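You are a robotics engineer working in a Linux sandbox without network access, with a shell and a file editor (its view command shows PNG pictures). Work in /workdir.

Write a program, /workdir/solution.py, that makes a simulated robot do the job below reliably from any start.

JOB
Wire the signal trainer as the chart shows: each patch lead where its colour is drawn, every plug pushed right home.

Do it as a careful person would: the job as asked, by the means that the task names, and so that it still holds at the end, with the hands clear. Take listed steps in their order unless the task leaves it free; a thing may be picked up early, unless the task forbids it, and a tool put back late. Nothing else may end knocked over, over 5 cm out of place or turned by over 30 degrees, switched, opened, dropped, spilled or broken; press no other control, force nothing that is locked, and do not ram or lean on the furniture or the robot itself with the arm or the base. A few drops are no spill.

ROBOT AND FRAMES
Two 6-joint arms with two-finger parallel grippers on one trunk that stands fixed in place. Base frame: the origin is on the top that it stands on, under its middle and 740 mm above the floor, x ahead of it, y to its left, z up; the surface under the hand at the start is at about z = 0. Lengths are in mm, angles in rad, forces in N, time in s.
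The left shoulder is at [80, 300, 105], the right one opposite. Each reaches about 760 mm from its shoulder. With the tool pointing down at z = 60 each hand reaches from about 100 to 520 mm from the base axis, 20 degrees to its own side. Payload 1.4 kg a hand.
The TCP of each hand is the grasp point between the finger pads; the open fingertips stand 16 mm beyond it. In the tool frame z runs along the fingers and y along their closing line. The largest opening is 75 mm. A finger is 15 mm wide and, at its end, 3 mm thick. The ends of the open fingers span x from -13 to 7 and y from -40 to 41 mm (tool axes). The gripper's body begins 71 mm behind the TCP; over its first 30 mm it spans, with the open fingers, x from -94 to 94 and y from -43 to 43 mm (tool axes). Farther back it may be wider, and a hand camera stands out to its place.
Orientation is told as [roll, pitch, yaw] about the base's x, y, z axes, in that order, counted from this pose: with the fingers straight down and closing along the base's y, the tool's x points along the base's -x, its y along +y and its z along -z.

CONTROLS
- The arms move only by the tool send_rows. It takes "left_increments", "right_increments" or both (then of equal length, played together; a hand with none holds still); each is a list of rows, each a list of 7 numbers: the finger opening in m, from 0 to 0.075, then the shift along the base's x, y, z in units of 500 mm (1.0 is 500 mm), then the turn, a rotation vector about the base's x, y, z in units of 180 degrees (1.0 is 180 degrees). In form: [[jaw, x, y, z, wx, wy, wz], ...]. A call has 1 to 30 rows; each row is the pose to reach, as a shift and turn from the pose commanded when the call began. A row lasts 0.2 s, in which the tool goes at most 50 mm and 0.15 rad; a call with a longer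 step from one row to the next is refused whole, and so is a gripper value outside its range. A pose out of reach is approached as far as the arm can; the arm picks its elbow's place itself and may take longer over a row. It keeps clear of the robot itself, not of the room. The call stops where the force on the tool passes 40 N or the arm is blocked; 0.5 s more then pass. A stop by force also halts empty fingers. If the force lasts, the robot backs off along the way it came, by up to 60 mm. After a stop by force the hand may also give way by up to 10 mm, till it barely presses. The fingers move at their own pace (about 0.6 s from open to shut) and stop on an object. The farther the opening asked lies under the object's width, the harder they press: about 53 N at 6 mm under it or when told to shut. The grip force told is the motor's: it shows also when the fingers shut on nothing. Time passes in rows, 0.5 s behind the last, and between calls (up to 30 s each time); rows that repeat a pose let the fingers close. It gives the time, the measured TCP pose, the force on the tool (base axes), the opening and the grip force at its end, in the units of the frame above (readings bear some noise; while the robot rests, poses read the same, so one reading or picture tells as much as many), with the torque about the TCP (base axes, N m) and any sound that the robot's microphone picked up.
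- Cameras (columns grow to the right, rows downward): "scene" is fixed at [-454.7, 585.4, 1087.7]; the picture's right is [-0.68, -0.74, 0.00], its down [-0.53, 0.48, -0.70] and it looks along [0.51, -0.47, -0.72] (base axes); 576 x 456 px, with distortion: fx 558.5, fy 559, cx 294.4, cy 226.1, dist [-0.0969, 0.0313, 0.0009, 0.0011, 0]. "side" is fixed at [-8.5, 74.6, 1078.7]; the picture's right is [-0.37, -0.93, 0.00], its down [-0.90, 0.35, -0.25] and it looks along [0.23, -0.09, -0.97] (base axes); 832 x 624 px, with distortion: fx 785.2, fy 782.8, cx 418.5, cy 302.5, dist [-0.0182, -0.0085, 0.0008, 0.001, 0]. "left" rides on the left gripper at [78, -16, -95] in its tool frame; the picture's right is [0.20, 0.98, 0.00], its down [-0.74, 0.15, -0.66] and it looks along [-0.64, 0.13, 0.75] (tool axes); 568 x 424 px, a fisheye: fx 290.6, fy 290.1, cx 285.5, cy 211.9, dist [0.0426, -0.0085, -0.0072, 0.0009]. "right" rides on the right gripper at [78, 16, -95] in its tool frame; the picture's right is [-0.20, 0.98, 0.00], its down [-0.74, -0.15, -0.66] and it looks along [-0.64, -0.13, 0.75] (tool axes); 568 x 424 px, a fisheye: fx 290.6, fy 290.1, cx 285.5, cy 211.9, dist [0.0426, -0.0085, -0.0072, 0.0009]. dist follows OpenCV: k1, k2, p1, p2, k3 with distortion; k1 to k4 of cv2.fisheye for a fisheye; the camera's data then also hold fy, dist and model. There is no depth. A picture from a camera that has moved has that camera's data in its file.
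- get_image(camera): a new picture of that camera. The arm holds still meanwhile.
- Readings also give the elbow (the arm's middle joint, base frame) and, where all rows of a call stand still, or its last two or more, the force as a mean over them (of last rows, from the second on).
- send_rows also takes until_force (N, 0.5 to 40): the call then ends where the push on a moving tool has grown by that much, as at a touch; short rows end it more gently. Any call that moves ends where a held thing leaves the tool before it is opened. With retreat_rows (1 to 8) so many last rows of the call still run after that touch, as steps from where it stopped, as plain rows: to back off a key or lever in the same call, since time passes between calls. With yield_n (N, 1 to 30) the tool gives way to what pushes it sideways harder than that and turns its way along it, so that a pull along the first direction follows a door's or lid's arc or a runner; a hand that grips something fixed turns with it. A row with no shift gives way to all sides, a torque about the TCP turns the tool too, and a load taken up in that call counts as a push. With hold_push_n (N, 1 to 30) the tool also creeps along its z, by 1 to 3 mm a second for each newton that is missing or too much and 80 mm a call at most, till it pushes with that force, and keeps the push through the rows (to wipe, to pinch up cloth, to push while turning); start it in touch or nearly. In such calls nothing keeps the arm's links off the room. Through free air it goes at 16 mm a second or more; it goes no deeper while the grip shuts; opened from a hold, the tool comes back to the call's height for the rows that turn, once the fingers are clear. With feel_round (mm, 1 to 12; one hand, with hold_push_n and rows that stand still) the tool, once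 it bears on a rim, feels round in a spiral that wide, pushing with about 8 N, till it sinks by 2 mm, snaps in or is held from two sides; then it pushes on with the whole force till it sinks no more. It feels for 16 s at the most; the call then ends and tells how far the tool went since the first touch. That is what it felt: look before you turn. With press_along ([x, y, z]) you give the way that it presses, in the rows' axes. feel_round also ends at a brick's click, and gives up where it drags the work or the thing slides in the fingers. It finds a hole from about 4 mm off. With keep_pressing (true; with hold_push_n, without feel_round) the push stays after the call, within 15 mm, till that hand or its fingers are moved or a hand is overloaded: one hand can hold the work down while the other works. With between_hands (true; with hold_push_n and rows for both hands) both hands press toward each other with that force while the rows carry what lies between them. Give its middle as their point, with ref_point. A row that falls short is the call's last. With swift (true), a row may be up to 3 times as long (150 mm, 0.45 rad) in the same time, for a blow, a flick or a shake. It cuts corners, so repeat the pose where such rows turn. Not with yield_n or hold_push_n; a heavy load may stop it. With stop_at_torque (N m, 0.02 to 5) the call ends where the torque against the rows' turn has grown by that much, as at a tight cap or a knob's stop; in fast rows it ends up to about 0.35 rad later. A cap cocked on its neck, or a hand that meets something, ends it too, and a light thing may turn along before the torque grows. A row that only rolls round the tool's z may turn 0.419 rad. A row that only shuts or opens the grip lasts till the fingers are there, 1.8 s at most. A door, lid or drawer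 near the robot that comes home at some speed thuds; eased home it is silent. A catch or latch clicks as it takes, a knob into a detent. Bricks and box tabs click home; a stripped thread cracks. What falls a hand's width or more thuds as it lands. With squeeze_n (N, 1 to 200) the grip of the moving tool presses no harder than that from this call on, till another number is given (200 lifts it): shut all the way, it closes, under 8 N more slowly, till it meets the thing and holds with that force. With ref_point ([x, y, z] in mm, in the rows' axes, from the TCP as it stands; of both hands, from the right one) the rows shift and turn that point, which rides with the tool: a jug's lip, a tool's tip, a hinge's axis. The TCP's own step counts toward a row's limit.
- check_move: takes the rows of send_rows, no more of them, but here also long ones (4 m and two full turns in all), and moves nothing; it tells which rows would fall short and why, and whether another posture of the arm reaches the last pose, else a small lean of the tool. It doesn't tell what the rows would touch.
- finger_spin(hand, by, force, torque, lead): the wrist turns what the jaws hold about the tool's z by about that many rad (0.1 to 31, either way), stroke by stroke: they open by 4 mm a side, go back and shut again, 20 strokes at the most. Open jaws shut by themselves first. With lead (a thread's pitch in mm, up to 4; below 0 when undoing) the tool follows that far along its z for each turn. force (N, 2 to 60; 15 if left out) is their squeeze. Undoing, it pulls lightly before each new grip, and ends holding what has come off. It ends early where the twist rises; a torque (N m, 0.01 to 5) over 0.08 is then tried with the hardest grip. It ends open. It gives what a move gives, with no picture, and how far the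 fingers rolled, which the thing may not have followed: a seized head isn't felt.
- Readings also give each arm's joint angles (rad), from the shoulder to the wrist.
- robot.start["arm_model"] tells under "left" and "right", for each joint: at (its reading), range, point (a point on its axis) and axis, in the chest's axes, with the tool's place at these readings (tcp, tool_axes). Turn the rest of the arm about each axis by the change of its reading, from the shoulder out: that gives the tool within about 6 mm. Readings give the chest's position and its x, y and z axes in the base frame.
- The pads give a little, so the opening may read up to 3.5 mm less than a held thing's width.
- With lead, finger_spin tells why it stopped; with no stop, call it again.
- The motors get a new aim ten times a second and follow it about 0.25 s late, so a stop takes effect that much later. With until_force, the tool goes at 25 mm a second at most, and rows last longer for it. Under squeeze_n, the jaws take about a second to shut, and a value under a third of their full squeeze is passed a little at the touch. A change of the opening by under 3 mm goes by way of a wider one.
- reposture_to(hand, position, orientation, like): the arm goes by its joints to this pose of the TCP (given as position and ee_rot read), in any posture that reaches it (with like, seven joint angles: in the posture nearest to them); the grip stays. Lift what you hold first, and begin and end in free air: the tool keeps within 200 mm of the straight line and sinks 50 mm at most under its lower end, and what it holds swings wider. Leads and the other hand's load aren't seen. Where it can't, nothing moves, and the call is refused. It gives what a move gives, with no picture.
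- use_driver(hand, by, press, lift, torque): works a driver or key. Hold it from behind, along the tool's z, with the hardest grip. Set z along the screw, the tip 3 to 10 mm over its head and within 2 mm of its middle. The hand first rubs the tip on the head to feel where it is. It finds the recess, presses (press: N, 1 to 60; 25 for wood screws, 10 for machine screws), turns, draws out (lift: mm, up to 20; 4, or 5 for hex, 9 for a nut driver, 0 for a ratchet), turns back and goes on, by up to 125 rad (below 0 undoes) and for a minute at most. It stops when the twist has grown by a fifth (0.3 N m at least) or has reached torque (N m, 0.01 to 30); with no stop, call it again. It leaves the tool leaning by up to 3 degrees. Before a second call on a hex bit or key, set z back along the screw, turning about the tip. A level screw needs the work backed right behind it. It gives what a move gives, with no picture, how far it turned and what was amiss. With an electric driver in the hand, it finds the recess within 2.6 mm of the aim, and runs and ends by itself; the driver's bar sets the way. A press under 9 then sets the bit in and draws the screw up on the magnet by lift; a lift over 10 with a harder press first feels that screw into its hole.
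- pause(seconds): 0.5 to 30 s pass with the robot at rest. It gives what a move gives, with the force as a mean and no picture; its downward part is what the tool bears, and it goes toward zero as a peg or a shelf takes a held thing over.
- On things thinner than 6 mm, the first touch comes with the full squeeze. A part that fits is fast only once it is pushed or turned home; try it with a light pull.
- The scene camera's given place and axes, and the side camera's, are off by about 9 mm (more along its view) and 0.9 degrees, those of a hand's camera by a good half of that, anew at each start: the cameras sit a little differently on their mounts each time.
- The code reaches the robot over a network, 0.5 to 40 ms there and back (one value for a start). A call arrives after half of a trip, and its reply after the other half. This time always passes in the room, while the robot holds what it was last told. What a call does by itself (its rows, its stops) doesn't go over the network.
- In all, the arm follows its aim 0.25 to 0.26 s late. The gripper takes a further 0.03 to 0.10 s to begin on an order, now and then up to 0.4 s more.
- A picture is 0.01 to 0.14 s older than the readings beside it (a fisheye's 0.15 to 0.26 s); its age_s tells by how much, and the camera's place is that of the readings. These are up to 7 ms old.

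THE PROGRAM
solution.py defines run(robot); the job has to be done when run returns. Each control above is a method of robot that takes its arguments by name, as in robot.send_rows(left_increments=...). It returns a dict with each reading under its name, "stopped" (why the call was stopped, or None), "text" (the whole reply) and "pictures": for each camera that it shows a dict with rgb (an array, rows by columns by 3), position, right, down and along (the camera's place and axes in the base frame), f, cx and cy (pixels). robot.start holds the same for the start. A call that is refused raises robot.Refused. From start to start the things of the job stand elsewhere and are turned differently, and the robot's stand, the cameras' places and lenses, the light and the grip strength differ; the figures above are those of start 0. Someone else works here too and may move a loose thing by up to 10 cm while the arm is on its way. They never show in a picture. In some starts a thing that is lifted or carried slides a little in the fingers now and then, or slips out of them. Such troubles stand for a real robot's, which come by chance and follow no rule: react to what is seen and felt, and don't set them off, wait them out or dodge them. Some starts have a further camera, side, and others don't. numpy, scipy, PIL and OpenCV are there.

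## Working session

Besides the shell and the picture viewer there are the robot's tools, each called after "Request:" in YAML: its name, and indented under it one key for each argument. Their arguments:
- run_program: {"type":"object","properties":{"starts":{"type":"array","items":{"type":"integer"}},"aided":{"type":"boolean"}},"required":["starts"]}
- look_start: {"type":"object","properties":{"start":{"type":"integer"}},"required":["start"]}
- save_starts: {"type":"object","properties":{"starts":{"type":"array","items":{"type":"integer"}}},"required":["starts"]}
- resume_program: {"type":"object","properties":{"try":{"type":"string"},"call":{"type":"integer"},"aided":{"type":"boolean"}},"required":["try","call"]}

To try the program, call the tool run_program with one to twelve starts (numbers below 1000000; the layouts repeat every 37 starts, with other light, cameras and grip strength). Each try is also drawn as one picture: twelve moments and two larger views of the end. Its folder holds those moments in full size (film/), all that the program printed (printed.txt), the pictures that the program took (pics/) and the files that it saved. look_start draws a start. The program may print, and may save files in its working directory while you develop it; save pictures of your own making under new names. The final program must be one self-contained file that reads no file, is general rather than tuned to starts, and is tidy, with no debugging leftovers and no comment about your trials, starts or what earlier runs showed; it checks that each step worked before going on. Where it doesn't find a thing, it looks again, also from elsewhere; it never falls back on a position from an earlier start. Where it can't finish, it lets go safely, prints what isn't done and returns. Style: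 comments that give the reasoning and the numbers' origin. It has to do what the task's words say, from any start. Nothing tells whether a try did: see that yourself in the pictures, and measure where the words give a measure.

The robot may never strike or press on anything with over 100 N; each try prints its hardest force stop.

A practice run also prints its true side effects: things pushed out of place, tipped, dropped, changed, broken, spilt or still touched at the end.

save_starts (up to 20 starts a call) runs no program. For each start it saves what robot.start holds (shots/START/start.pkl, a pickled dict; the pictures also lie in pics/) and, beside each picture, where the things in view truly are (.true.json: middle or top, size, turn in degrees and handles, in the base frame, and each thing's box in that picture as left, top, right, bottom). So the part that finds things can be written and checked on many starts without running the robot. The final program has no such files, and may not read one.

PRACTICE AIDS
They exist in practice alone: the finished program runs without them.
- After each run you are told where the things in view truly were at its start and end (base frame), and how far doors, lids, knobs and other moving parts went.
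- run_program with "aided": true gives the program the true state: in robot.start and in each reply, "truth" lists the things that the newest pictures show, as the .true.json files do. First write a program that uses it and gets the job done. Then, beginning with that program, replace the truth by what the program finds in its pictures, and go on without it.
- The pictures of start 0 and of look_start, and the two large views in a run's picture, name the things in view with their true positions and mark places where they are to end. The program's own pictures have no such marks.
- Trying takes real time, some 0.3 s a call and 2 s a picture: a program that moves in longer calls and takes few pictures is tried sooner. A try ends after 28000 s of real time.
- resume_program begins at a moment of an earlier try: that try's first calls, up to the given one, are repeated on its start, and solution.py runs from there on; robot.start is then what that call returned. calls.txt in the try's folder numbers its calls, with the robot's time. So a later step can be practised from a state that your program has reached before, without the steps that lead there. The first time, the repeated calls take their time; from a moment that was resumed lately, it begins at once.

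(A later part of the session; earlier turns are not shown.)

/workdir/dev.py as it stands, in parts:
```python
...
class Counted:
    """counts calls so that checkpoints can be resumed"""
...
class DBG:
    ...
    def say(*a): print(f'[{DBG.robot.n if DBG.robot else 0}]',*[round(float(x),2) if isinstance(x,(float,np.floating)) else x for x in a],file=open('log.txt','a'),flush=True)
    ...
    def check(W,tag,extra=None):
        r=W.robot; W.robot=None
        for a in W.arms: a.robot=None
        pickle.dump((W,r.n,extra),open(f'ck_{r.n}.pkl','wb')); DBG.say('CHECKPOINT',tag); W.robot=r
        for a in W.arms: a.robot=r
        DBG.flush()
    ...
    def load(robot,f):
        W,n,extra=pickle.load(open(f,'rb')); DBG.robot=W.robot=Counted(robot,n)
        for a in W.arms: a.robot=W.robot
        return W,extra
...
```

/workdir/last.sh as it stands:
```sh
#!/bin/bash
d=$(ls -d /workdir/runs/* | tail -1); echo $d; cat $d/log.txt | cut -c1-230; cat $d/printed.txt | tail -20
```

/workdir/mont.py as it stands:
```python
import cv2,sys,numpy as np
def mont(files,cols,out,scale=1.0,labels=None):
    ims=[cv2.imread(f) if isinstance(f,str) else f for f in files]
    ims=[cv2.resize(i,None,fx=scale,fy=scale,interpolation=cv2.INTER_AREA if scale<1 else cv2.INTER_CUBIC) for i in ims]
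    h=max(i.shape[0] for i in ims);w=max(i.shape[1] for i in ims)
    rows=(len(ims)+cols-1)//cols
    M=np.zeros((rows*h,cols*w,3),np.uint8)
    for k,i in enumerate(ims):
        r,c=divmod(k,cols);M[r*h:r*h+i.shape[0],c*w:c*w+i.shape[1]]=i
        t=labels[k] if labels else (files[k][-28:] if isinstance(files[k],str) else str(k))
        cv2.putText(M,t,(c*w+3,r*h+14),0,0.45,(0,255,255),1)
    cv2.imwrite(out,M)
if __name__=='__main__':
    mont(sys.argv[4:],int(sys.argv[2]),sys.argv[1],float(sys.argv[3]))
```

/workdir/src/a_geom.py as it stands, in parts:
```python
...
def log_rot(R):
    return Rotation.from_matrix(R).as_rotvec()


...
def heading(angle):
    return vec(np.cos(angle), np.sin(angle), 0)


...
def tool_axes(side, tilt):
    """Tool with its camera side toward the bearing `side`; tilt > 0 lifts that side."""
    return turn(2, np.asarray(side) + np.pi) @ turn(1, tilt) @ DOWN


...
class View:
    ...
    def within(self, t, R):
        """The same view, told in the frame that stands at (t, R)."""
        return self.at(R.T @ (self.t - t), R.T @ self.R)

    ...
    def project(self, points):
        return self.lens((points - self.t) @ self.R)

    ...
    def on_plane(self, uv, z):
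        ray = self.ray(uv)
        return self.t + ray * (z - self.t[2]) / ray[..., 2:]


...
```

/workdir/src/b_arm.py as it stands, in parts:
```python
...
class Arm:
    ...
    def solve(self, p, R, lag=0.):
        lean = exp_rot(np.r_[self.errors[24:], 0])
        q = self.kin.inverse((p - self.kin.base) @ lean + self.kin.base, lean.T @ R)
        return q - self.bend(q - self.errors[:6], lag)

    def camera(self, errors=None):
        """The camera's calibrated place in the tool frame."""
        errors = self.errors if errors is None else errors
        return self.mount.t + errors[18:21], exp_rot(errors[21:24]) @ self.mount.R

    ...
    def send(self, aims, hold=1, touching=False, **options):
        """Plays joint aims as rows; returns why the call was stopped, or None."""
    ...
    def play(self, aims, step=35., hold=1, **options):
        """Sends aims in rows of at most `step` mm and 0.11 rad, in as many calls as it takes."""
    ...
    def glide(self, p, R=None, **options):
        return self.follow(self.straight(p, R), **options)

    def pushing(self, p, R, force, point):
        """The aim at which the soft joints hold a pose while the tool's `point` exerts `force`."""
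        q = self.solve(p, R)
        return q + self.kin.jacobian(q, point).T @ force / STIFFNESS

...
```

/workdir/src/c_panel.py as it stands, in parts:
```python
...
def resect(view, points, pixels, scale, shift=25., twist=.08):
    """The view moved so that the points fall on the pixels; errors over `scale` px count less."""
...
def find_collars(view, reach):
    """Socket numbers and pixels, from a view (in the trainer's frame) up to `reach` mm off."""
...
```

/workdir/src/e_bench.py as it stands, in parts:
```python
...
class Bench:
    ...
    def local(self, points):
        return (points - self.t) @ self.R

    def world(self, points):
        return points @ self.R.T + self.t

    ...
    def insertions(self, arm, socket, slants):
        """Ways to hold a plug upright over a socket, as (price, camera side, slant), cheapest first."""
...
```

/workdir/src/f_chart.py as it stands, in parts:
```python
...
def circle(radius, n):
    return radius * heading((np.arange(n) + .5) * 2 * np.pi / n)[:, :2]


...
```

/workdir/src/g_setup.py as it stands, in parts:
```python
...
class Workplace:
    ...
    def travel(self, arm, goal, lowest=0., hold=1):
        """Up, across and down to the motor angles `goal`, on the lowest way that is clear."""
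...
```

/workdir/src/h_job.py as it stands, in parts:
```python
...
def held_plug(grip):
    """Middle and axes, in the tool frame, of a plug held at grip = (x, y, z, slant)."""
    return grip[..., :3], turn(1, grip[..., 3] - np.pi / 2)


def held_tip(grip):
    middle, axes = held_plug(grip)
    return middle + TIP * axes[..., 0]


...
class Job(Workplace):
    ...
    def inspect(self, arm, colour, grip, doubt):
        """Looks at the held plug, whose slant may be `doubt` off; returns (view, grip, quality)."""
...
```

Request:
resume_program:
  try: "014_start0"
  call: 45
  aided: true

```text
start 0: the program ran to its end; ended at 159 s after 22 calls; force stops 0; side effects: yellow patch a is still touched; picture: runs/019_start0/film.png
truly, at the start (base frame, mm): red patch lead middle [176.0, 173.0, 3.0]; red banana plug middle [140.0, 76.0, 6.0], turned -105.0 degrees; red banana plug middle [179.0, 69.0, 6.0], turned -107.0 degrees; green patch lead middle [174.0, -263.0, 3.0]; green banana plug middle [128.0, -171.0, 6.0], turned -65.0 degrees; green banana plug middle [166.0, -160.0, 6.0], turned -74.0 degrees; yellow patch lead middle [316.0, 271.0, 3.0]; yellow banana plug middle [323.0, 168.0, 6.0], turned -59.0 degrees; yellow banana plug middle [362.0, 178.0, 6.0], turned -78.0 degrees; white patch lead middle [393.0, -386.0, 4.0]; white banana plug middle [339.0, -294.0, 6.0], turned -90.0 degrees; white banana plug middle [378.0, -286.0, 6.0], turned 125.0 degrees; blue patch lead middle [456.0, 305.0, 3.0]; blue banana plug middle [407.0, 214.0, 6.0], turned -110.0 degrees; blue banana plug middle [445.0, 202.0, 6.0], turned -102.0 degrees; black patch lead middle [447.0, -365.0, 4.0]
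truly, at the end (base frame, mm): red patch lead middle [176.0, 173.0, 3.0]; red banana plug middle [140.0, 76.0, 6.0], turned -105.0 degrees; red banana plug middle [179.0, 69.0, 6.0], turned -107.0 degrees; green patch lead middle [174.0, -263.0, 3.0]; green banana plug middle [128.0, -171.0, 6.0], turned -65.0 degrees; green banana plug middle [166.0, -160.0, 6.0], turned -74.0 degrees; yellow patch lead middle [275.0, 212.0, 58.0]; yellow banana plug middle [300.0, 132.0, 68.0], turned 91.0 degrees; yellow banana plug middle [370.0, 179.0, 6.0], turned -121.0 degrees; white patch lead middle [393.0, -386.0, 4.0]; white banana plug middle [339.0, -294.0, 6.0], turned -90.0 degrees; white banana plug middle [378.0, -286.0, 6.0], turned 125.0 degrees; blue patch lead middle [456.0, 305.0, 3.0]; blue banana plug middle [407.0, 214.0, 6.0], turned -110.0 degrees; blue banana plug middle [445.0, 202.0, 6.0], turned -102.0 degrees; black patch lead middle [447.0, -365.0, 4.0]
```

```bash
cd /workdir; ./last.sh;  d=$(ls -d runs/* | tail -1); python3 mont.py v/a.png 4 0.8 $d/close*png $d/held*png
```

```text
/workdir/runs/019_start0
[45] [array([334.7, 166.9,   5.8,   5. ,  -0. ,   0. ]), array([373.8, 176.8,   5.5,   5. ,  -0. ,   0. ])]
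[45] travel left way 1 spare 0 to [339.2 143.3  81. ]
[47] close yellow 0.84 [334.2 167.8   7.5] 284.3 moved [-0.4  0.9  1.7] truth (array([323., 168.,   6.]), 90, -59.0)
[47] grasp 0.3 [332.2 175.8  16.5] -50.1
[47] travel left way 1 spare 0 to [332.2 175.8  46.5]
[50] down [-0.2  2.2  1. ] [-1.3  6.1 10.5]
[52] gripped [ 2.7 -0.6  1.8] 11.4 7.3
[54] held yellow [-1.   0.5 12.7] -53.1 q 0.49 w 11.4 tilt 93.3 truth tilt 89 d [12.4 -4.6  2.7]
[54] CHECKPOINT taken
[54] ins (np.float64(0.18465920892582305), np.float64(3.4229135041411904), np.float64(0.2617993877991494))
[54] pivots (np.float64(1.236825935932369), array([313.4,  94.3,  41. ]), array([-0., -1.,  0.]), np.float64(1.5589284688306697), array([ 0.2, -0.6]))
[54] travel left way 1 spare 0 to [313.3 128.1  81.6]
[57] pivot 0.17 force 1.5 short 4.01 -0.41 11.4 7.0 [ 5.  -3.8  1.5]
[58] pivot 0.33 force 2.9 short 7.04 1.02 11.4 6.9 [ 4.2 -2.4  1.7]
[59] pivot 0.5 force 5.37 short -16.19 -3.69 11.7 4.9 [ 2.7 -1.6  1.5]
[60] pivot 0.67 force 0.0 short -0.29 -1.12 11.7 3.9 [ 3.2 -3.9  0.9]
[61] pivot 0.83 force 0.0 short 1.55 -0.91 11.7 4.0 [ 4.7 -4.1  1.2]
[62] pivot 1.0 force 0.54 short -0.77 -1.68 11.7 3.8 [ 5.8 -3.   1.7]
[65] held yellow [ 5.7  0.5 16.1] 13.4 q 0.8 w 11.7 tilt 20.0 truth tilt 23 d [12.6 -7.5  0. ]
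[67] held yellow [ 5.8  0.6 16.9] 12.4 q 0.81 w 10.8 tilt 21.1 truth tilt 23 d [12.3 -8.7 -0.5]
[67] CHECKPOINT pivoted
```

View /workdir/v/a.png

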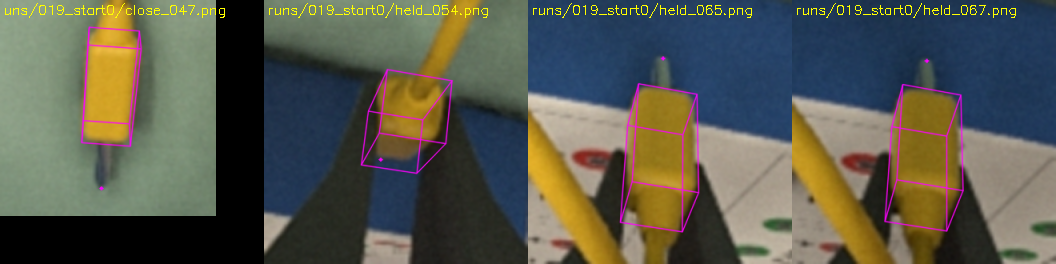

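```bash
cd /workdir; d=runs/019_start0; ls $d/film $d/pics; python3 mont.py v/a.png 2 0.85 $(ls $d/pics/*.png | tail -1) $(ls $d/film/*.png | tail -3)
```

```text
runs/019_start0/film:
00_123s.png
01_123s.png
02_133s.png
03_133s.png
04_141s.png
05_141s.png
06_150s.png
07_150s.png
08_158s.png
09_158s.png
10_159s.png
11_159s.png

runs/019_start0/pics:
061_left.json
061_left.png
064_left.json
064_left.png
072_left.json
072_left.png
085_left.json
085_left.png
087_left.json
087_left.png
```

View /workdir/v/a.png

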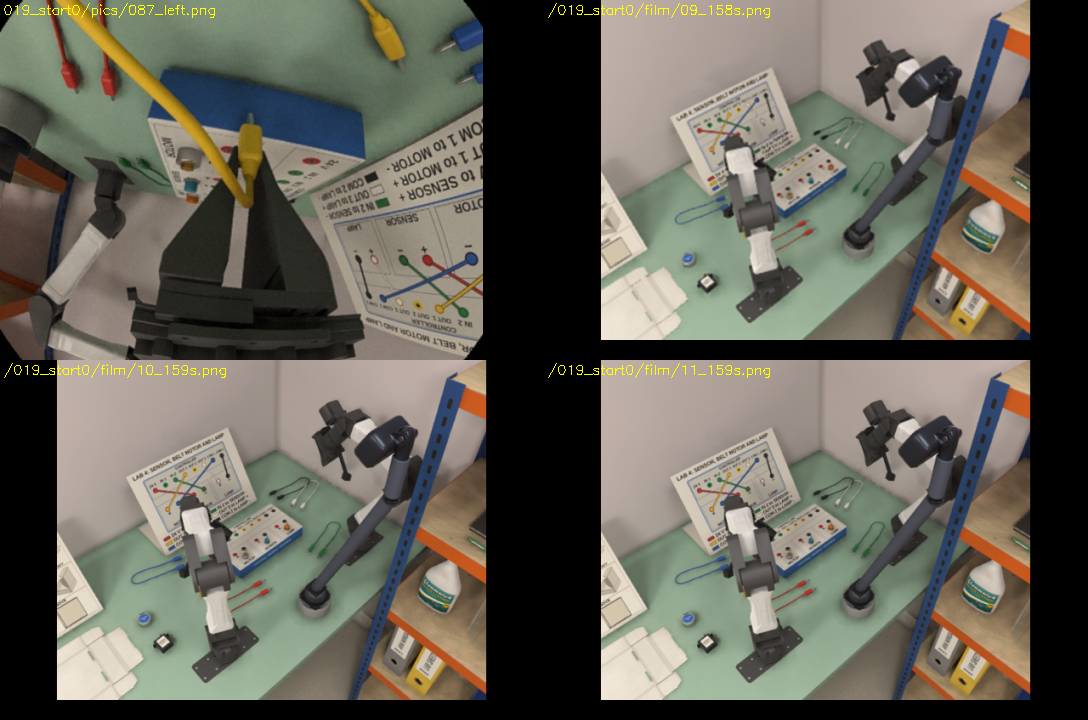

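```bash
cd /workdir; cat >> dev.py <<'EOF'
def sight(W,arm,colour,grip,socket,doubt=3*DEG):
    view,grip,q=W.inspect(arm,colour,grip,doubt)
    loc=view.within(W.bench.t,W.bench.R); found=find_collars(loc,15)
    loc2=resect(loc,SOCKETS[list(found)],np.array(list(found.values())),.7)
    t,M=arm.camera(); R=loc2.R@M.T; p=loc2.t-R@t
    tip=p+R@held_tip(grip); ax=R@held_plug(grip)[1][:,0]
    p0,R0=arm.pose
    DBG.say('sight n',len(found),'tip-hole',tip-SOCKETS[socket],'axis',ax[:2]/DEG,'kin',W.bench.local(p0+R0@held_tip(grip))-SOCKETS[socket],'onplane',loc2.on_plane(loc2.project(tip),TOP)-SOCKETS[socket])
    o=np.round(loc2.project(tip)).astype(int)-[40,30]; k=4; im=cv2.resize(cv2.warpAffine(view.rgb,np.array([[1.,0,-o[0]],[0,1,-o[1]]]),(80,80)),None,fx=k,fy=k,interpolation=cv2.INTER_CUBIC)
    for r in(2,7.1):
        for u in loc2.project(SOCKETS[socket]+r*heading(np.arange(24)*np.pi/12)): cv2.circle(im,tuple(np.round((u-o+.5)*k-.5).astype(int).tolist()),1,(0,255,255),-1)
    cv2.circle(im,tuple(np.round((loc2.project(tip)-o+.5)*k-.5).astype(int).tolist()),2,(255,0,255),-1)
    cv2.imwrite(f'sight_{DBG.robot.n:03d}.png',im[...,::-1])
    return grip,W.bench.world(p),W.bench.R@R
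EOF
cat > solution.py <<'EOF'
import sys
sys.path.insert(0,'/workdir')
from dev import *
def run(robot):
    W,grip=DBG.load(robot,'/workdir/runs/019_start0/ck_67.pkl')
    arm=W.arms[0]; colour='yellow'; socket=8; hole=W.bench.world(SOCKETS[socket])
    c,side,slant=W.bench.insertions(arm,socket,[grip[3]])[0]
    R=tool_axes(side,-slant); p=hole+20*UP-R@held_tip(grip)
    W.travel(arm,arm.solve(p,R),125,hold=2)
    for h in (8,4,4):
        grip,ps,Rs=sight(W,arm,colour,grip,socket)
        p0,R0=arm.pose; tip=held_tip(grip); Rw=tool_axes(side,-grip[3])
        R=Rw@Rs.T@R0 if h>6 else R
        p=p0+R0@tip+(hole+h*UP-ps-Rs@tip)-R@tip
        arm.glide(p,R,hold=2)
    grip,ps,Rs=sight(W,arm,colour,grip,socket)
    DBG.check(W,'hover',(grip,side))
    p0,R=arm.pose; tip=held_tip(grip); mouth=p0+R@tip+hole-ps-Rs@tip
    arm.glide(mouth-3*UP-R@tip,R,step=2,touching=True,hold=2)
    sight(W,arm,colour,grip,socket)
    for f in (3,6,10,15,20,25):
        p0,R0=arm.pose; z=(p0+R0@tip-mouth)[2]
        arm.play([arm.pushing(mouth+(z-2)*UP-R@tip,R,-f*UP,tip)],step=4,touching=True,hold=2)
        p0,R0=arm.pose; DBG.say('push',f,p0+R0@tip-mouth,log_rot(R0@R.T)/DEG,arm.force,{k:v for k,v in arm.reply.items() if 'sound' in k})
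        if f in(6,15,25): sight(W,arm,colour,grip,socket)
    print(arm.reply['text'][:600])
EOF
```

```text
(no output)
```

Request:
resume_program:
  try: "019_start0"
  call: 67
  aided: true

```text
start 0: the program ran to its end; ended at 183 s after 19 calls; force stops 0; side effects: yellow patch a is still touched; picture: runs/020_start0/film.png
truly, at the start (base frame, mm): red patch lead middle [176.0, 173.0, 3.0]; red banana plug middle [140.0, 76.0, 6.0], turned -105.0 degrees; red banana plug middle [179.0, 69.0, 6.0], turned -107.0 degrees; green patch lead middle [174.0, -263.0, 3.0]; green banana plug middle [128.0, -171.0, 6.0], turned -65.0 degrees; green banana plug middle [166.0, -160.0, 6.0], turned -74.0 degrees; yellow patch lead middle [316.0, 271.0, 3.0]; yellow banana plug middle [323.0, 168.0, 6.0], turned -59.0 degrees; yellow banana plug middle [362.0, 178.0, 6.0], turned -78.0 degrees; white patch lead middle [393.0, -386.0, 4.0]; white banana plug middle [339.0, -294.0, 6.0], turned -90.0 degrees; white banana plug middle [378.0, -286.0, 6.0], turned 125.0 degrees; blue patch lead middle [456.0, 305.0, 3.0]; blue banana plug middle [407.0, 214.0, 6.0], turned -110.0 degrees; blue banana plug middle [445.0, 202.0, 6.0], turned -102.0 degrees; black patch lead middle [447.0, -365.0, 4.0]
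truly, at the end (base frame, mm): red patch lead middle [176.0, 173.0, 3.0]; red banana plug middle [140.0, 76.0, 6.0], turned -105.0 degrees; red banana plug middle [179.0, 69.0, 6.0], turned -107.0 degrees; green patch lead middle [174.0, -263.0, 3.0]; green banana plug middle [128.0, -171.0, 6.0], turned -65.0 degrees; green banana plug middle [166.0, -160.0, 6.0], turned -74.0 degrees; yellow patch lead middle [256.0, 98.0, 38.0]; yellow banana plug middle [294.0, 70.0, 60.0], turned -173.0 degrees; yellow banana plug middle [360.0, 171.0, 6.0], turned -65.0 degrees; white patch lead middle [393.0, -386.0, 4.0]; white banana plug middle [339.0, -294.0, 6.0], turned -90.0 degrees; white banana plug middle [378.0, -286.0, 6.0], turned 125.0 degrees; blue patch lead middle [456.0, 305.0, 3.0]; blue banana plug middle [407.0, 214.0, 6.0], turned -110.0 degrees; blue banana plug middle [445.0, 202.0, 6.0], turned -102.0 degrees; black patch lead middle [447.0, -365.0, 4.0]
time: 183.0
left_position: [300.9, 79.7, 77.6]
left_ee_rot: [0.039, -0.162, 0.154]
left_force: [0.5, -0.2, 22.8]
left_mean force: [1.14, -0.71, 22.49]
left_ft_torque: [-0.18, 0.15, 0.02]
left_width: 10.8
left_finger_force: 53.3
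left_joint angles: [0.716, 0.257, 0.0, 1.705, 1.103, 1.719, 0.866]
left_elbow: [126.2, 243.2, 360.0]
right_position: [287.0, -335.3, 218.3]
right_ee_rot: [0.01, -0.604, -0.159]
right_force: [1.4, -0.2, 0.5]
right_mean force: [0.53, 0.22, 0.48]
right_ft_torque: [0.01, 0.08, -0.07]
right_width: 3.3
right_finger_force: 0.2
right_joint angles: [-0.162, -0.478, 0.0, 1.874, 1
```

```bash
cd /workdir; ./last.sh;  d=$(ls -d runs/* | tail -1); python3 mont.py v/a.png 4 0.8 $d/sight*png
```

```text
/workdir/runs/020_start0
[67] travel left way 1 spare 0 to [306.6  64.6 118.8]
[69] held yellow [ 5.7  0.8 17.2] 12.2 q 0.78 w 10.8 tilt 1.6 truth tilt 3 d [12.6 -4.5 -2.3]
[69] sight n 11 tip-hole [ 4.2 -1.6 24.2] axis [0.8 1.2] kin [ 4.4 -1.7 23.2] onplane [22.8  4.6  0. ]
[71] held yellow [ 5.2  1.  17.3] 8.2 q 0.66 w 10.8 tilt 4.4 truth tilt 3 d [12.6 -4.  -2.5]
[71] sight n 10 tip-hole [2.2 2.5 1.7] axis [3.9 2.2] kin [2.8 2.  1.1] onplane [3.5 3.  0. ]
[73] held yellow [ 6.2  0.6 16.9] 10.1 q 0.74 w 10.8 tilt 1.6 truth tilt 2 d [11.5 -5.  -2.4]
[73] sight n 10 tip-hole [-2.7 -1.2 -1.3] axis [1.7 0.8] kin [-2.4 -1.6 -1.9] onplane [-3.7 -1.5  0. ]
[75] held yellow [ 6.2  0.6 16.7] 10.9 q 0.7 w 10.8 tilt 1.5 truth tilt 3 d [12.7 -5.  -2.1]
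[75] sight n 11 tip-hole [-2.4  0.5  2.9] axis [1.4 0.6] kin [-1.2  0.3  2.4] onplane [-0.3  1.2  0. ]
[75] CHECKPOINT hover
[77] held yellow [ 5.9  0.6 16.3] 7.7 q 0.62 w 10.8 tilt 5.3 truth tilt 3 d [12.8 -4.9 -1.2]
[77] sight n 11 tip-hole [ 4.7 -0.8  2.7] axis [5.3 0.4] kin [ 5.6 -0.6  2.4] onplane [ 6.8 -0.2  0. ]
[78] push 3 [ 2.1 -0.6  2.4] [-0.5 -0.6  0.4] [-1.5  2.2 -1.5] {}
[79] push 6 [2.6 0.  2.2] [-0.4 -0.6  0.4] [-1.4  1.3  0.7] {}
[80] held yellow [ 6.1  0.4 16. ] 7.2 q 0.62 w 10.8 tilt 5.6 truth tilt 3 d [12.7 -4.4 -1. ]
[80] sight n 11 tip-hole [ 4.4 -0.7  2.9] axis [5.6 0.5] kin [ 5.6 -0.1  2.6] onplane [6.7 0.  0. ]
[81] push 10 [ 0.8  1.2 -3.7] [0.4 0.2 0.4] [-0.3  0.1  2.5] {}
[82] push 15 [  0.8   1.  -11.7] [0.6 0.1 0.4] [ 0.5 -0.4  7.3] {}
[83] held yellow [ 6.7  0.7 16.3] 13.0 q 0.54 w 10.8 tilt 1.3 truth tilt 3 d [11.1 -4.7 -1.4]
[83] sight n 10 tip-hole [ -0.2   0.6 -11.3] axis [-0.8  0.7] kin [  0.2   0.8 -11.9] onplane [-8.4 -2.3  0. ]
[84]     heard snap
[84] push 20 [  0.7   0.9 -18.4] [ 0.6 -0.   0.2] [ 2.  -0.4 14.1] {}
[85] push 25 [  0.8   1.7 -18.9] [ 0.4 -0.3  0.3] [ 0.5 -0.2 22.8] {}
[86] held yellow [ 7.2  0.7 15.7] 13.6 q 0.65 w 10.8 tilt 1.2 truth tilt 3 d [10.3 -4.  -2.1]
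[86] sight n 9 tip-hole [ -0.9   0.5 -17.4] axis [-0.9  0.2] kin [ -0.7   1.3 -18.6] onplane [-13.7  -4.   -0. ]
time: 183.0
left_position: [300.9, 79.7, 77.6]
left_ee_rot: [0.039, -0.162, 0.154]
left_force: [0.5, -0.2, 22.8]
left_mean force: [1.14, -0.71, 22.49]
left_ft_torque: [-0.18, 0.15, 0.02]
left_width: 10.8
left_finger_force: 53.3
left_joint angles: [0.716, 0.257, 0.0, 1.705, 1.103, 1.719, 0.866]
left_elbow: [126.2, 243.2, 360.0]
right_position: [287.0, -335.3, 218.3]
right_ee_rot: [0.01, -0.604, -0.159]
right_force: [1.4, -0.2, 0.5]
right_mean force: [0.53, 0.22, 0.48]
right_ft_torque: [0.01, 0.08, -0.07]
right_width: 3.3
right_finger_force: 0.2
right_joint angles: [-0.162, -0.478, 0.0, 1.874, 1
```

View /workdir/v/a.png

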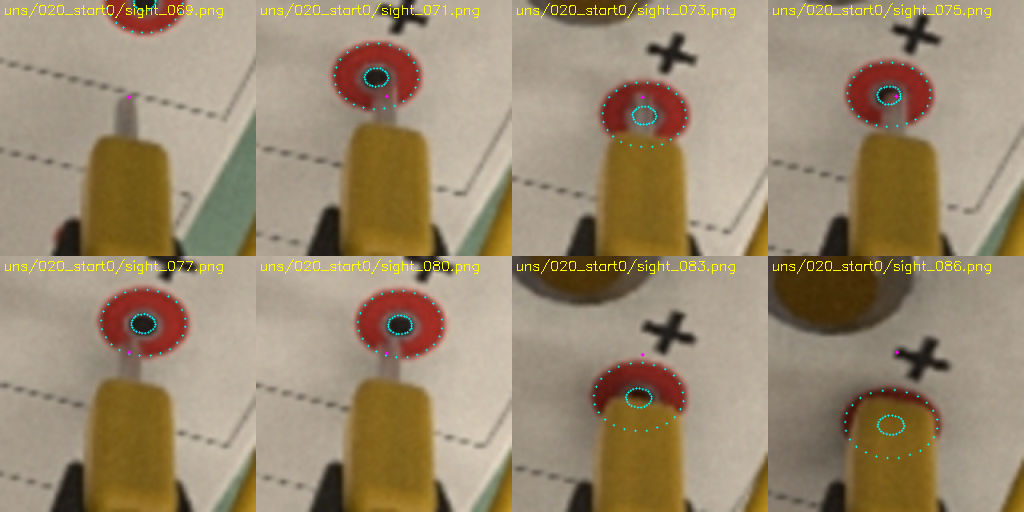

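```bash
cd /workdir; cat > solution.py <<'EOF'
import sys
sys.path.insert(0,'/workdir')
from dev import *
def run(robot):
    W,(grip,side)=DBG.load(robot,'/workdir/runs/020_start0/ck_75.pkl')
    arm=W.arms[0]
    p,R=arm.pose; arm.glide(p+45*UP,R,hold=2)
    a0=arm.q+arm.lag; q0=arm.q.copy(); log=[]
    DBG.say('lag',arm.lag*1e3)
    sgn=np.array([1,1,-1,1,1,1.])
    seq=list(range(0,41,5))+list(range(35,-41,-5))+list(range(-35,21,5))+[-20,20,-10,30,-30,0]
    for s in seq:
        arm.send([q0+sgn*s*1e-3],hold=1,touching=True); log.append((s,(arm.q-q0)*sgn*1e3)); DBG.say(s,log[-1][1])
EOF
```

```text
(no output)
```

Request:
resume_program:
  try: "020_start0"
  call: 75

```text
start 0: the program ran to its end; ended at 211 s after 44 calls; force stops 0; side effects: yellow patch a is still touched; picture: runs/021_start0/film.png
truly, at the start (base frame, mm): red patch lead middle [176.0, 173.0, 3.0]; red banana plug middle [140.0, 76.0, 6.0], turned -105.0 degrees; red banana plug middle [179.0, 69.0, 6.0], turned -107.0 degrees; green patch lead middle [174.0, -263.0, 3.0]; green banana plug middle [128.0, -171.0, 6.0], turned -65.0 degrees; green banana plug middle [166.0, -160.0, 6.0], turned -74.0 degrees; yellow patch lead middle [316.0, 271.0, 3.0]; yellow banana plug middle [323.0, 168.0, 6.0], turned -59.0 degrees; yellow banana plug middle [362.0, 178.0, 6.0], turned -78.0 degrees; white patch lead middle [393.0, -386.0, 4.0]; white banana plug middle [339.0, -294.0, 6.0], turned -90.0 degrees; white banana plug middle [378.0, -286.0, 6.0], turned 125.0 degrees; blue patch lead middle [456.0, 305.0, 3.0]; blue banana plug middle [407.0, 214.0, 6.0], turned -110.0 degrees; blue banana plug middle [445.0, 202.0, 6.0], turned -102.0 degrees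; black patch lead middle [447.0, -365.0, 4.0]
truly, at the end (base frame, mm): red patch lead middle [176.0, 173.0, 3.0]; red banana plug middle [140.0, 76.0, 6.0], turned -105.0 degrees; red banana plug middle [179.0, 69.0, 6.0], turned -107.0 degrees; green patch lead middle [174.0, -263.0, 3.0]; green banana plug middle [128.0, -171.0, 6.0], turned -65.0 degrees; green banana plug middle [166.0, -160.0, 6.0], turned -74.0 degrees; yellow patch lead middle [261.0, 100.0, 81.0]; yellow banana plug middle [293.0, 68.0, 130.0], turned -173.0 degrees; yellow banana plug middle [361.0, 171.0, 7.0], turned -65.0 degrees; white patch lead middle [393.0, -386.0, 4.0]; white banana plug middle [339.0, -294.0, 6.0], turned -90.0 degrees; white banana plug middle [378.0, -286.0, 6.0], turned 125.0 degrees; blue patch lead middle [456.0, 305.0, 3.0]; blue banana plug middle [407.0, 214.0, 6.0], turned -110.0 degrees; blue banana plug middle [445.0, 202.0, 6.0], turned -102.0 degrees; black patch lead middle [447.0, -365.0, 4.0]
```

```bash
cd /workdir; ./last.sh
```

```text
/workdir/runs/021_start0
[76] lag [  8.4  15.  -15.   14.   -5.6  10.9]
[77] 0 [-3.3 -1.   0.8  1.8  1.3 -1.3]
[78] 5 [ 0.7 -0.1  1.4  1.4  2.7 -1.3]
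[79] 10 [ 1.   0.5  2.6  1.9  2.7 -0.9]
[80] 15 [ 3.8  0.5  3.7  3.9  2.1 -1.2]
[81] 20 [ 4.2  2.4  6.2  9.5  3.2 -1.4]
[82] 25 [14.6  1.5 10.1 13.5  7.7  2.1]
[83] 30 [16.2  8.5 21.3 24.  11.3  5.1]
[84] 35 [23.9 20.1 29.7 29.1 16.8 15. ]
[85] 40 [29.6 20.6 30.4 28.7 22.7 17.9]
[86] 35 [29.6 20.6 30.4 28.7 22.7 17.9]
[87] 30 [27.9 19.9 30.1 27.7 21.2 18.3]
[88] 25 [27.9 19.9 30.1 27.7 21.2 18.3]
[89] 20 [24.6 17.1 27.1 25.6 20.3 17.1]
[90] 15 [24.4 16.8 26.7 25.5 20.3 17. ]
[91] 10 [22.3 16.8 26.8 25.5 18.9 17.8]
[92] 5 [17.  15.4 24.9 22.4 15.9 17.7]
[93] 0 [10.5 14.7 24.4 20.3 11.6  9.4]
[94] -5 [ 8.7 13.6 22.2 13.7  8.4 10.2]
[95] -10 [ 1.5 14.6 18.9  9.3  0.8  4.8]
[96] -15 [-4.3 -1.5  5.6  0.6 -3.6 -1.6]
[97] -20 [-6.9 -1.5  5.9 -1.6 -7.9 -6.8]
[98] -25 [-14.1  -6.4  -5.2  -8.1 -13.8 -16. ]
[99] -30 [-18.6 -11.3  -9.9 -13.5 -15.5 -19.7]
[100] -35 [-24.1 -21.4 -21.6 -24.  -22.4 -22. ]
[101] -40 [-26.8 -21.1 -21.2 -23.9 -28.7 -26.7]
[102] -35 [-27.4 -21.5 -22.  -24.3 -28.8 -27.3]
[103] -30 [-27.4 -21.5 -22.  -24.3 -28.8 -27.3]
[104] -25 [-25.2 -21.4 -21.9 -24.3 -28.7 -27.2]
[105] -20 [-24.8 -19.4 -18.6 -21.1 -30.2 -28.9]
[106] -15 [-23.3 -17.9 -16.8 -19.6 -28.6 -28.7]
[107] -10 [-22.2 -19.4 -18.2 -21.2 -27.3 -28.3]
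[108] -5 [-12.1 -16.9 -12.1 -11.5 -22.  -26.1]
[109] 0 [ -8.9 -17.8  -7.2  -6.3 -15.1 -20.7]
[110] 5 [ -7.2 -17.7  -6.2  -5.7 -15.  -19. ]
[111] 10 [ -1.1  -9.6  -2.9  -1.9  -8.1 -10.1]
[112] 15 [ 3.6 -0.2 12.4  9.  -3.4 -3. ]
[113] 20 [ 5.1 -0.1 13.3 10.7 -3.   0.3]
[114] -20 [-9.7 -4.5  6.2 -2.7 -6.8 -6. ]
[115] 20 [12.   0.2 11.9  9.3  2.   0.3]
[116] -10 [ 1.8 -3.1  8.2  5.3  1.1  2.6]
[117] 30 [24.   9.8 21.7 20.5 13.2 14.2]
[118] -30 [-21.2  -9.4  -2.3  -8.1 -14.2 -14.3]
[119] 0 [ -6.8  -8.   -1.4  -8.6 -14.2 -13.9]
```

```bash
cd /workdir; sed -n '76,119p' runs/021_start0/calls.txt | awk '{printf "%s:%.1f  ", $1, $2-p; p=$2}'; head -3 runs/021_start0/calls.txt
```

```text
76:170.9  77:0.9  78:1.0  79:0.9  80:0.9  81:0.9  82:1.0  83:0.9  84:0.9  85:0.9  86:1.0  87:0.9  88:0.9  89:0.9  90:0.9  91:1.0  92:0.9  93:0.9  94:0.9  95:0.9  96:1.0  97:0.9  98:0.9  99:0.9  100:1.0  101:0.9  102:0.9  103:0.9  104:0.9  105:1.0  106:0.9  107:0.9  108:0.9  109:0.9  110:1.0  111:0.9  112:0.9  113:0.9  114:1.0  115:0.9  116:0.9  117:0.9  118:1.0  119:0.9  1 4.5 s send_rows
2 4.5 s get_image
3 10.6 s send_rows
```

```bash
cd /workdir; cat > solution.py <<'EOF'
import sys
sys.path.insert(0,'/workdir')
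from dev import *
def run(robot):
    W,(grip,side)=DBG.load(robot,'/workdir/runs/020_start0/ck_75.pkl')
    arm=W.arms[0]; colour='yellow'; socket=8; hole=W.bench.world(SOCKETS[socket])
    grip=np.r_[6.0,.6,16.8,11.5*DEG]; tip=held_tip(grip); R=tool_axes(side,-grip[3])
    def peck(off,depth,hold=1):
        qs=np.array([arm.solve(hole+off+h*UP-R@tip,R) for h in (22,16,11,6,1,depth)])
        d=np.sign(qs[-1]-qs[0]); d[d==0]=1
        top=qs[0]-d*np.maximum(0,2.2*PLAY-abs(qs[-1]-qs[0])*.5)
        arm.play([top-d*PLAY],touching=True,hold=0)
        arm.play([q+d*PLAY for q in qs[1:]],touching=True,hold=hold)
        p0,R0=arm.pose; DBG.say('peck',off,'kin',p0+R0@tip-hole,'F',arm.force,arm.reply.get('heard'))
    for off in ((0,0),(0,0),(1,0),(2,0),(3,0),(4,0),(5,0),(-2,0),(-3,0),(-4,0),(-5,0),(0,2),(0,3),(0,4),(0,-2),(0,-3),(0,-4),(12,-12)):
        peck(vec(*off,0),5)
        peck(vec(*off,0),-8)
    sight(W,arm,colour,grip,socket)
EOF
```

```text
(no output)
```

Request:
resume_program:
  try: "020_start0"
  call: 75

```text
start 0: the program ran to its end; ended at 265 s after 73 calls; force stops 0; side effects: yellow patch a is still touched; picture: runs/022_start0/film.png
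truly, at the start (base frame, mm): red patch lead middle [176.0, 173.0, 3.0]; red banana plug middle [140.0, 76.0, 6.0], turned -105.0 degrees; red banana plug middle [179.0, 69.0, 6.0], turned -107.0 degrees; green patch lead middle [174.0, -263.0, 3.0]; green banana plug middle [128.0, -171.0, 6.0], turned -65.0 degrees; green banana plug middle [166.0, -160.0, 6.0], turned -74.0 degrees; yellow patch lead middle [316.0, 271.0, 3.0]; yellow banana plug middle [323.0, 168.0, 6.0], turned -59.0 degrees; yellow banana plug middle [362.0, 178.0, 6.0], turned -78.0 degrees; white patch lead middle [393.0, -386.0, 4.0]; white banana plug middle [339.0, -294.0, 6.0], turned -90.0 degrees; white banana plug middle [378.0, -286.0, 6.0], turned 125.0 degrees; blue patch lead middle [456.0, 305.0, 3.0]; blue banana plug middle [407.0, 214.0, 6.0], turned -110.0 degrees; blue banana plug middle [445.0, 202.0, 6.0], turned -102.0 degrees; black patch lead middle [447.0, -365.0, 4.0]
truly, at the end (base frame, mm): red patch lead middle [176.0, 173.0, 3.0]; red banana plug middle [140.0, 76.0, 6.0], turned -105.0 degrees; red banana plug middle [179.0, 69.0, 6.0], turned -107.0 degrees; green patch lead middle [174.0, -263.0, 3.0]; green banana plug middle [128.0, -171.0, 6.0], turned -65.0 degrees; green banana plug middle [166.0, -160.0, 6.0], turned -74.0 degrees; yellow patch lead middle [262.0, 95.0, 48.0]; yellow banana plug middle [305.0, 59.0, 75.0], turned -173.0 degrees; yellow banana plug middle [360.0, 171.0, 6.0], turned -65.0 degrees; white patch lead middle [393.0, -386.0, 4.0]; white banana plug middle [339.0, -294.0, 6.0], turned -90.0 degrees; white banana plug middle [378.0, -286.0, 6.0], turned 125.0 degrees; blue patch lead middle [456.0, 305.0, 3.0]; blue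 banana plug middle [407.0, 214.0, 6.0], turned -110.0 degrees; blue banana plug middle [445.0, 202.0, 6.0], turned -102.0 degrees; black patch lead middle [447.0, -365.0, 4.0]
```

```bash
cd /workdir; ./last.sh
```

```text
/workdir/runs/022_start0
[77] peck [0. 0. 0.] kin [1.1 0.7 8.9] F [-0.3  2.8  0.4] None
[79] peck [0. 0. 0.] kin [ 2.4 -0.1 -1. ] F [1.6 0.9 2.7] None
[81] peck [0. 0. 0.] kin [ 0.3 -0.3  8.2] F [-0.6  1.8  1.3] None
[83] peck [0. 0. 0.] kin [ 0.1 -1.2 -1.9] F [ 0.9 -0.7  2. ] None
[85] peck [1. 0. 0.] kin [2.4 0.3 8.8] F [-1.5  1.4  1.6] None
[87] peck [1. 0. 0.] kin [ 4.2  1.2 -1.5] F [1.4 0.5 2.3] None
[89] peck [2. 0. 0.] kin [3.9 1.9 7.5] F [-1.4  2.6  1.2] None
[91] peck [2. 0. 0.] kin [ 5.4  1.7 -1.6] F [1.9 1.4 2.8] None
[93] peck [3. 0. 0.] kin [ 4.6 -0.7  9. ] F [1.1 0.7 1.4] None
[95] peck [3. 0. 0.] kin [ 5.3  2.  -1.9] F [1.  1.4 2.8] None
[97] peck [4. 0. 0.] kin [5.6 2.6 5.4] F [0.7 1.4 0.6] None
[99] peck [4. 0. 0.] kin [ 6.7  1.5 -1.3] F [1.1 1.3 2.7] None
[101] peck [5. 0. 0.] kin [5.2 2.  7.1] F [0.5 1.9 0. ] None
[103] peck [5. 0. 0.] kin [ 5.5  0.7 -2.7] F [1.2 0.8 3.5] None
[105] peck [-2.  0.  0.] kin [0.3 1.4 4.5] F [0.6 0.8 0.4] None
[107] peck [-2.  0.  0.] kin [ 0.5  0.8 -1.4] F [ 0.2 -0.2  2.5] None
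[109] peck [-3.  0.  0.] kin [-2.2  0.7  8.3] F [ 2.3 -0.7  3.5] None
[111] peck [-3.  0.  0.] kin [ 0.   0.3 -2. ] F [1.5 1.  3. ] None
[113] peck [-4.  0.  0.] kin [-2.6  1.   9.3] F [-0.2  1.9  1.3] None
[115] peck [-4.  0.  0.] kin [-1.7 -0.1 -0.5] F [0.7 0.5 3.6] None
[117] peck [-5.  0.  0.] kin [-3.2  2.6  6.3] F [0.  2.3 0.4] None
[119] peck [-5.  0.  0.] kin [-3.5  2.2 -2.6] F [1.2 0.5 3.1] None
[121] peck [0. 2. 0.] kin [1.8 2.  8.5] F [-0.9  1.5  2.1] None
[123] peck [0. 2. 0.] kin [ 2.5  2.1 -0.9] F [0.7 0.8 2.4] None
[125] peck [0. 3. 0.] kin [2.7 3.  8.3] F [1.  0.6 2.2] None
[127] peck [0. 3. 0.] kin [ 0.4  4.7 -2.8] F [1.2 0.9 3.3] None
[129] peck [0. 4. 0.] kin [2.  4.5 8.5] F [-0.1  2.6  1.2] None
[131] peck [0. 4. 0.] kin [ 2.7  3.9 -1.1] F [ 0.6 -0.1  3.3] None
[133] peck [ 0. -2.  0.] kin [ 1.4 -0.9  9.4] F [-1.1  3.  -0.5] None
[135] peck [ 0. -2.  0.] kin [ 2.3 -2.3 -0.7] F [0.6 0.5 3.2] None
[137] peck [ 0. -3.  0.] kin [ 3.4 -2.8  8.2] F [0.7 2.  0.5] None
[139] peck [ 0. -3.  0.] kin [ 3.7 -2.8 -2.7] F [1.4 1.3 3.8] None
[141] peck [ 0. -4.  0.] kin [ 3.1 -3.9  8.9] F [-0.5  2.5  1.8] None
[143] peck [ 0. -4.  0.] kin [ 4.5 -3.3 -1.8] F [0.8 0.9 2.9] None
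[145] peck [ 12. -12.   0.] kin [ 13.2 -10.8   5. ] F [ 3.8 -1.4  0.2] None
[147] peck [ 12. -12.   0.] kin [ 12.9 -10.4  -3. ] F [2.2 0.1 5.6] None
[148] held yellow [ 6.   0.6 17. ] 11.0 q 0.7 w 10.8 tilt 0.7 truth
[148] sight n 11 tip-hole [ 12.5 -10.4  -2.7] axis [0.7 0.2] kin [ 13.4 -10.1  -3.2] onplane [ 10.6 -11.1  -0. ]
```

```bash
cd /workdir; cat > solution.py <<'EOF'
import sys
sys.path.insert(0,'/workdir')
from dev import *
def run(robot):
    W,(grip,side)=DBG.load(robot,'/workdir/runs/020_start0/ck_75.pkl')
    arm=W.arms[0]; colour='yellow'; socket=8; hole=W.bench.world(SOCKETS[socket])
    grip=np.r_[6.0,.6,16.8,11.5*DEG]; tip=held_tip(grip); R=tool_axes(side,-grip[3])
    def peck(off,depth,hold=1,n=1):
        qs=np.array([arm.solve(hole+off+h*UP-R@tip,R) for h in (24,depth)])
        d=np.sign(qs[-1]-qs[0]); d[d==0]=1
        top=qs[0]-d*np.maximum(0,2.2*PLAY-abs(qs[-1]-qs[0])*.5)
        p0,R0=arm.pose; up=arm.solve(p0+15*UP,R0)
        arm.play([up,top-d*PLAY],touching=True,hold=1)
        arm.send(list(np.linspace(top,qs[1]+d*PLAY,n+1)[1:]),touching=True,hold=hold,swift=True)
        p0,R0=arm.pose; DBG.say('peck',off,depth,'kin',p0+R0@tip-hole,'F',arm.force,arm.reply.get('heard'))
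    for k in range(6): peck(vec(0,0,0),2)
    for k in range(6): peck(vec(0,0,0),2,n=2)
    for off in ((0,0),(0,0),(1,0),(2,0),(3,0),(4,0),(-2,0),(-3,0),(-4,0),(-5,0),(-6,0),(0,2),(0,3),(0,4),(0,-2),(0,-3),(0,-4)):
        peck(vec(*off,0),-16,n=3)
    for off in ((2,0),(-5,0),(0,3),(3,-3)):
        peck(vec(*off,0),-5,n=3); t=arm.reply['time']
        arm.send([arm.q+arm.lag]*5,touching=True,hold_push_n=20,feel_round=5,press_along=[0,0,-1])
        p0,R0=arm.pose; DBG.say('feel',arm.reply['time']-t,p0+R0@tip-hole,arm.force,[l for l in arm.reply['text'].split('\n') if not l.startswith(('left_','right_','chest','time','left joints'))])
EOF
```

```text
(no output)
```

Request:
resume_program:
  try: "020_start0"
  call: 75

```text
start 0: the program ran to its end; ended at 305 s after 70 calls; force stops 0; side effects: yellow patch a is still touched; picture: runs/023_start0/film.png
truly, at the start (base frame, mm): red patch lead middle [176.0, 173.0, 3.0]; red banana plug middle [140.0, 76.0, 6.0], turned -105.0 degrees; red banana plug middle [179.0, 69.0, 6.0], turned -107.0 degrees; green patch lead middle [174.0, -263.0, 3.0]; green banana plug middle [128.0, -171.0, 6.0], turned -65.0 degrees; green banana plug middle [166.0, -160.0, 6.0], turned -74.0 degrees; yellow patch lead middle [316.0, 271.0, 3.0]; yellow banana plug middle [323.0, 168.0, 6.0], turned -59.0 degrees; yellow banana plug middle [362.0, 178.0, 6.0], turned -78.0 degrees; white patch lead middle [393.0, -386.0, 4.0]; white banana plug middle [339.0, -294.0, 6.0], turned -90.0 degrees; white banana plug middle [378.0, -286.0, 6.0], turned 125.0 degrees; blue patch lead middle [456.0, 305.0, 3.0]; blue banana plug middle [407.0, 214.0, 6.0], turned -110.0 degrees; blue banana plug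 middle [445.0, 202.0, 6.0], turned -102.0 degrees; black patch lead middle [447.0, -365.0, 4.0]
truly, at the end (base frame, mm): red patch lead middle [176.0, 173.0, 3.0]; red banana plug middle [140.0, 76.0, 6.0], turned -105.0 degrees; red banana plug middle [179.0, 69.0, 6.0], turned -107.0 degrees; green patch lead middle [174.0, -263.0, 3.0]; green banana plug middle [128.0, -171.0, 6.0], turned -65.0 degrees; green banana plug middle [166.0, -160.0, 6.0], turned -74.0 degrees; yellow patch lead middle [253.0, 95.0, 43.0]; yellow banana plug middle [282.0, 59.0, 75.0], turned -173.0 degrees; yellow banana plug middle [360.0, 171.0, 6.0], turned -64.0 degrees; white patch lead middle [393.0, -386.0, 4.0]; white banana plug middle [339.0, -294.0, 6.0], turned -90.0 degrees; white banana plug middle [378.0, -286.0, 6.0], turned 125.0 degrees; blue patch lead middle [456.0, 305.0, 3.0]; blue banana plug middle [407.0, 214.0, 6.0], turned -110.0 degrees; blue banana plug middle [445.0, 202.0, 6.0], turned -102.0 degrees; black patch lead middle [447.0, -365.0, 4.0]
```

```bash
cd /workdir; cat $(ls -d runs/* | tail -1)/log.txt
```

```text
[77] peck [0. 0. 0.] 2 kin [-0.8  2.9  4.7] F [2.  0.5 2.1] None
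[79] peck [0. 0. 0.] 2 kin [0.4 2.9 7.5] F [1.5 0.9 2.1] None
[81] peck [0. 0. 0.] 2 kin [-4.5  0.2  4. ] F [0.2 1.3 2. ] None
[83] peck [0. 0. 0.] 2 kin [-4.2 -0.4  5.3] F [0.3 0.6 0.9] None
[85] peck [0. 0. 0.] 2 kin [-3.1  2.   4.7] F [0.2 0.2 2.6] None
[87] peck [0. 0. 0.] 2 kin [-0.3  5.5  4.9] F [1.1 1.5 1.3] None
[89] peck [0. 0. 0.] 2 kin [-0.1  3.5  5. ] F [0.9 0.8 2.7] None
[91] peck [0. 0. 0.] 2 kin [1.4 3.1 6.1] F [1.8 1.2 2.2] None
[93] peck [0. 0. 0.] 2 kin [ 0.7 -1.5  8.3] F [2.  0.7 3.1] None
[95] peck [0. 0. 0.] 2 kin [0.3 2.8 7.6] F [0.9 1.1 2.4] None
[97] peck [0. 0. 0.] 2 kin [1.9 2.4 4.1] F [1.4 0.6 2. ] None
[99] peck [0. 0. 0.] 2 kin [0.7 2.8 5.9] F [1.5 1.3 2.3] None
[101] peck [0. 0. 0.] -16 kin [-2.1  6.5 -3.1] F [ 3.5  0.4 11.3] None
[103] peck [0. 0. 0.] -16 kin [-1.9  1.9 -3. ] F [2.4 0.1 8.8] None
[105] peck [1. 0. 0.] -16 kin [ 2.3  1.2 -7.5] F [1.9 0.7 4.6] None
[107] peck [2. 0. 0.] -16 kin [ 2.4  1.  -6.5] F [ 0.2 -0.6  4. ] None
[109] peck [3. 0. 0.] -16 kin [ 1.1  4.7 -2.9] F [ 3.9 -1.3 10.9] None
[111] peck [4. 0. 0.] -16 kin [ 2.8  4.1 -3.5] F [1.9 1.  9.8] None
[113] peck [-2.  0.  0.] -16 kin [-4.3  5.1 -2.9] F [1.9 0.1 8.9] None
[115] peck [-3.  0.  0.] -16 kin [-4.3  4.3 -3.1] F [ 1.7  0.  10. ] None
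[117] peck [-4.  0.  0.] -16 kin [-4.5  6.1 -2.9] F [ 4.2 -1.1 10.7] None
[119] peck [-5.  0.  0.] -16 kin [-7.8  6.3 -3. ] F [ 3.3 -0.3  9.9] None
[121] peck [-6.  0.  0.] -16 kin [-9.5  2.9 -3. ] F [ 1.3  0.4 10.5] None
[123] peck [0. 2. 0.] -16 kin [-1.4  6.  -3.2] F [ 2.5 -0.1  9.9] None
[125] peck [0. 3. 0.] -16 kin [-0.2  5.3 -3.1] F [2.3 0.4 9.7] None
[127] peck [0. 4. 0.] -16 kin [-2.2  8.9 -3.2] F [ 2.5  0.7 10.2] None
[129] peck [ 0. -2.  0.] -16 kin [-2.7  3.7 -3.1] F [2.7 1.6 9.4] None
[131] peck [ 0. -3.  0.] -16 kin [-1.8  2.3 -3.1] F [0.7 0.1 8.1] None
[133] peck [ 0. -4.  0.] -16 kin [-0.8  0.5 -3.5] F [ 2.8 -0.2  9.5] None
[135] peck [2. 0. 0.] -5 kin [2.6 1.9 2.7] F [0.9 1.1 2.2] None
[136]    STOP stopped in row 6 (left hand): it sank and bears again, or is held from two sides; the commanded pose
[136]     heard snap
[136] feel 4.6 [  2.3   0.2 -18.5] [ 0.  -0.2  0.1] ['the left tool went since the first touch: [-0.1, 0.2, -6.2]', 'heard: snap', 'stopped in row 6 (left hand): it sank and bears again, or is held from two sides; the commanded pose is now the measured one']
[137]     heard pop
[138] peck [-5.  0.  0.] -5 kin [-6.3  3.1 -3.2] F [1.9 1.1 7.5] None
[139] feel 16.7 [-7.7  0.9 -3.5] [ 4.6 -0.1 13.9] ['the left tool went since the first touch: [-0.4, -1.2, 0.0]']
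[141] peck [0. 3. 0.] -5 kin [-6.3 -3.4 -3.3] F [ 5.  -0.4 13.4] None
[142] feel 16.7 [-6.2 -3.8 -3.3] [ 5.  -0.8 12.3] ['the left tool went since the first touch: [-0.5, -1.1, 0.1]']
[144] peck [ 3. -3.  0.] -5 kin [-12.1 -11.1  -3.3] F [ 0.8  1.1 10.5] None
[145] feel 16.7 [-11.8 -11.6  -3.2] [ 4.2 -1.3 13.4] ['the left tool went since the first touch: [-0.4, -1.1, 0.1]']
```

```bash
cd /workdir; cat > solution.py <<'EOF'
import sys
sys.path.insert(0,'/workdir')
from dev import *
def run(robot):
    DBG.robot=robot=Counted(robot,75); np.set_printoptions(precision=1)
    ref=[None]
    def go(tag,pts,**o):
        r=robot.send_rows(left_increments=[[0,x/500,y/500,z/500,0,0,0] for x,y,z in pts],**o)
        q=np.array(r['left_joint angles'])[[0,1,3,4,5,6]]*1e3; p=np.array(r['left_position'])
        if ref[0] is None: ref[0]=q,p
        if tag: DBG.say(tag,q-ref[0][0],p-ref[0][1],np.array(r['left_force']))
    go('up',[(0,0,25),(0,0,50)])
    for k in range(6): go('null',[(0,0,0)])
    go('null10',[(0,0,0)]*10)
    r=robot.pause(seconds=5); DBG.say('pause',r['left_position']-ref[0][1])
    for k in range(6):
        go('',[(-20,20,25)]); go('one',[(20,-20,-25)])
    for k in range(6):
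        go('',[(-20,20,25)]); go('one+5',[(20,-20,-25)]*6)
    for k in range(6):
        go('',[(-20,20,25)]); go('slow',[(20*t,-20*t,-25*t) for t in np.linspace(0,1,21)[1:]])
    for k in range(6):
        go('loop',[(-20,20,25)]*3+[(-20*t,20*t,25*t) for t in np.linspace(1,0,5)[1:]]+[(0,0,0)])
EOF
```

```text
(no output)
```

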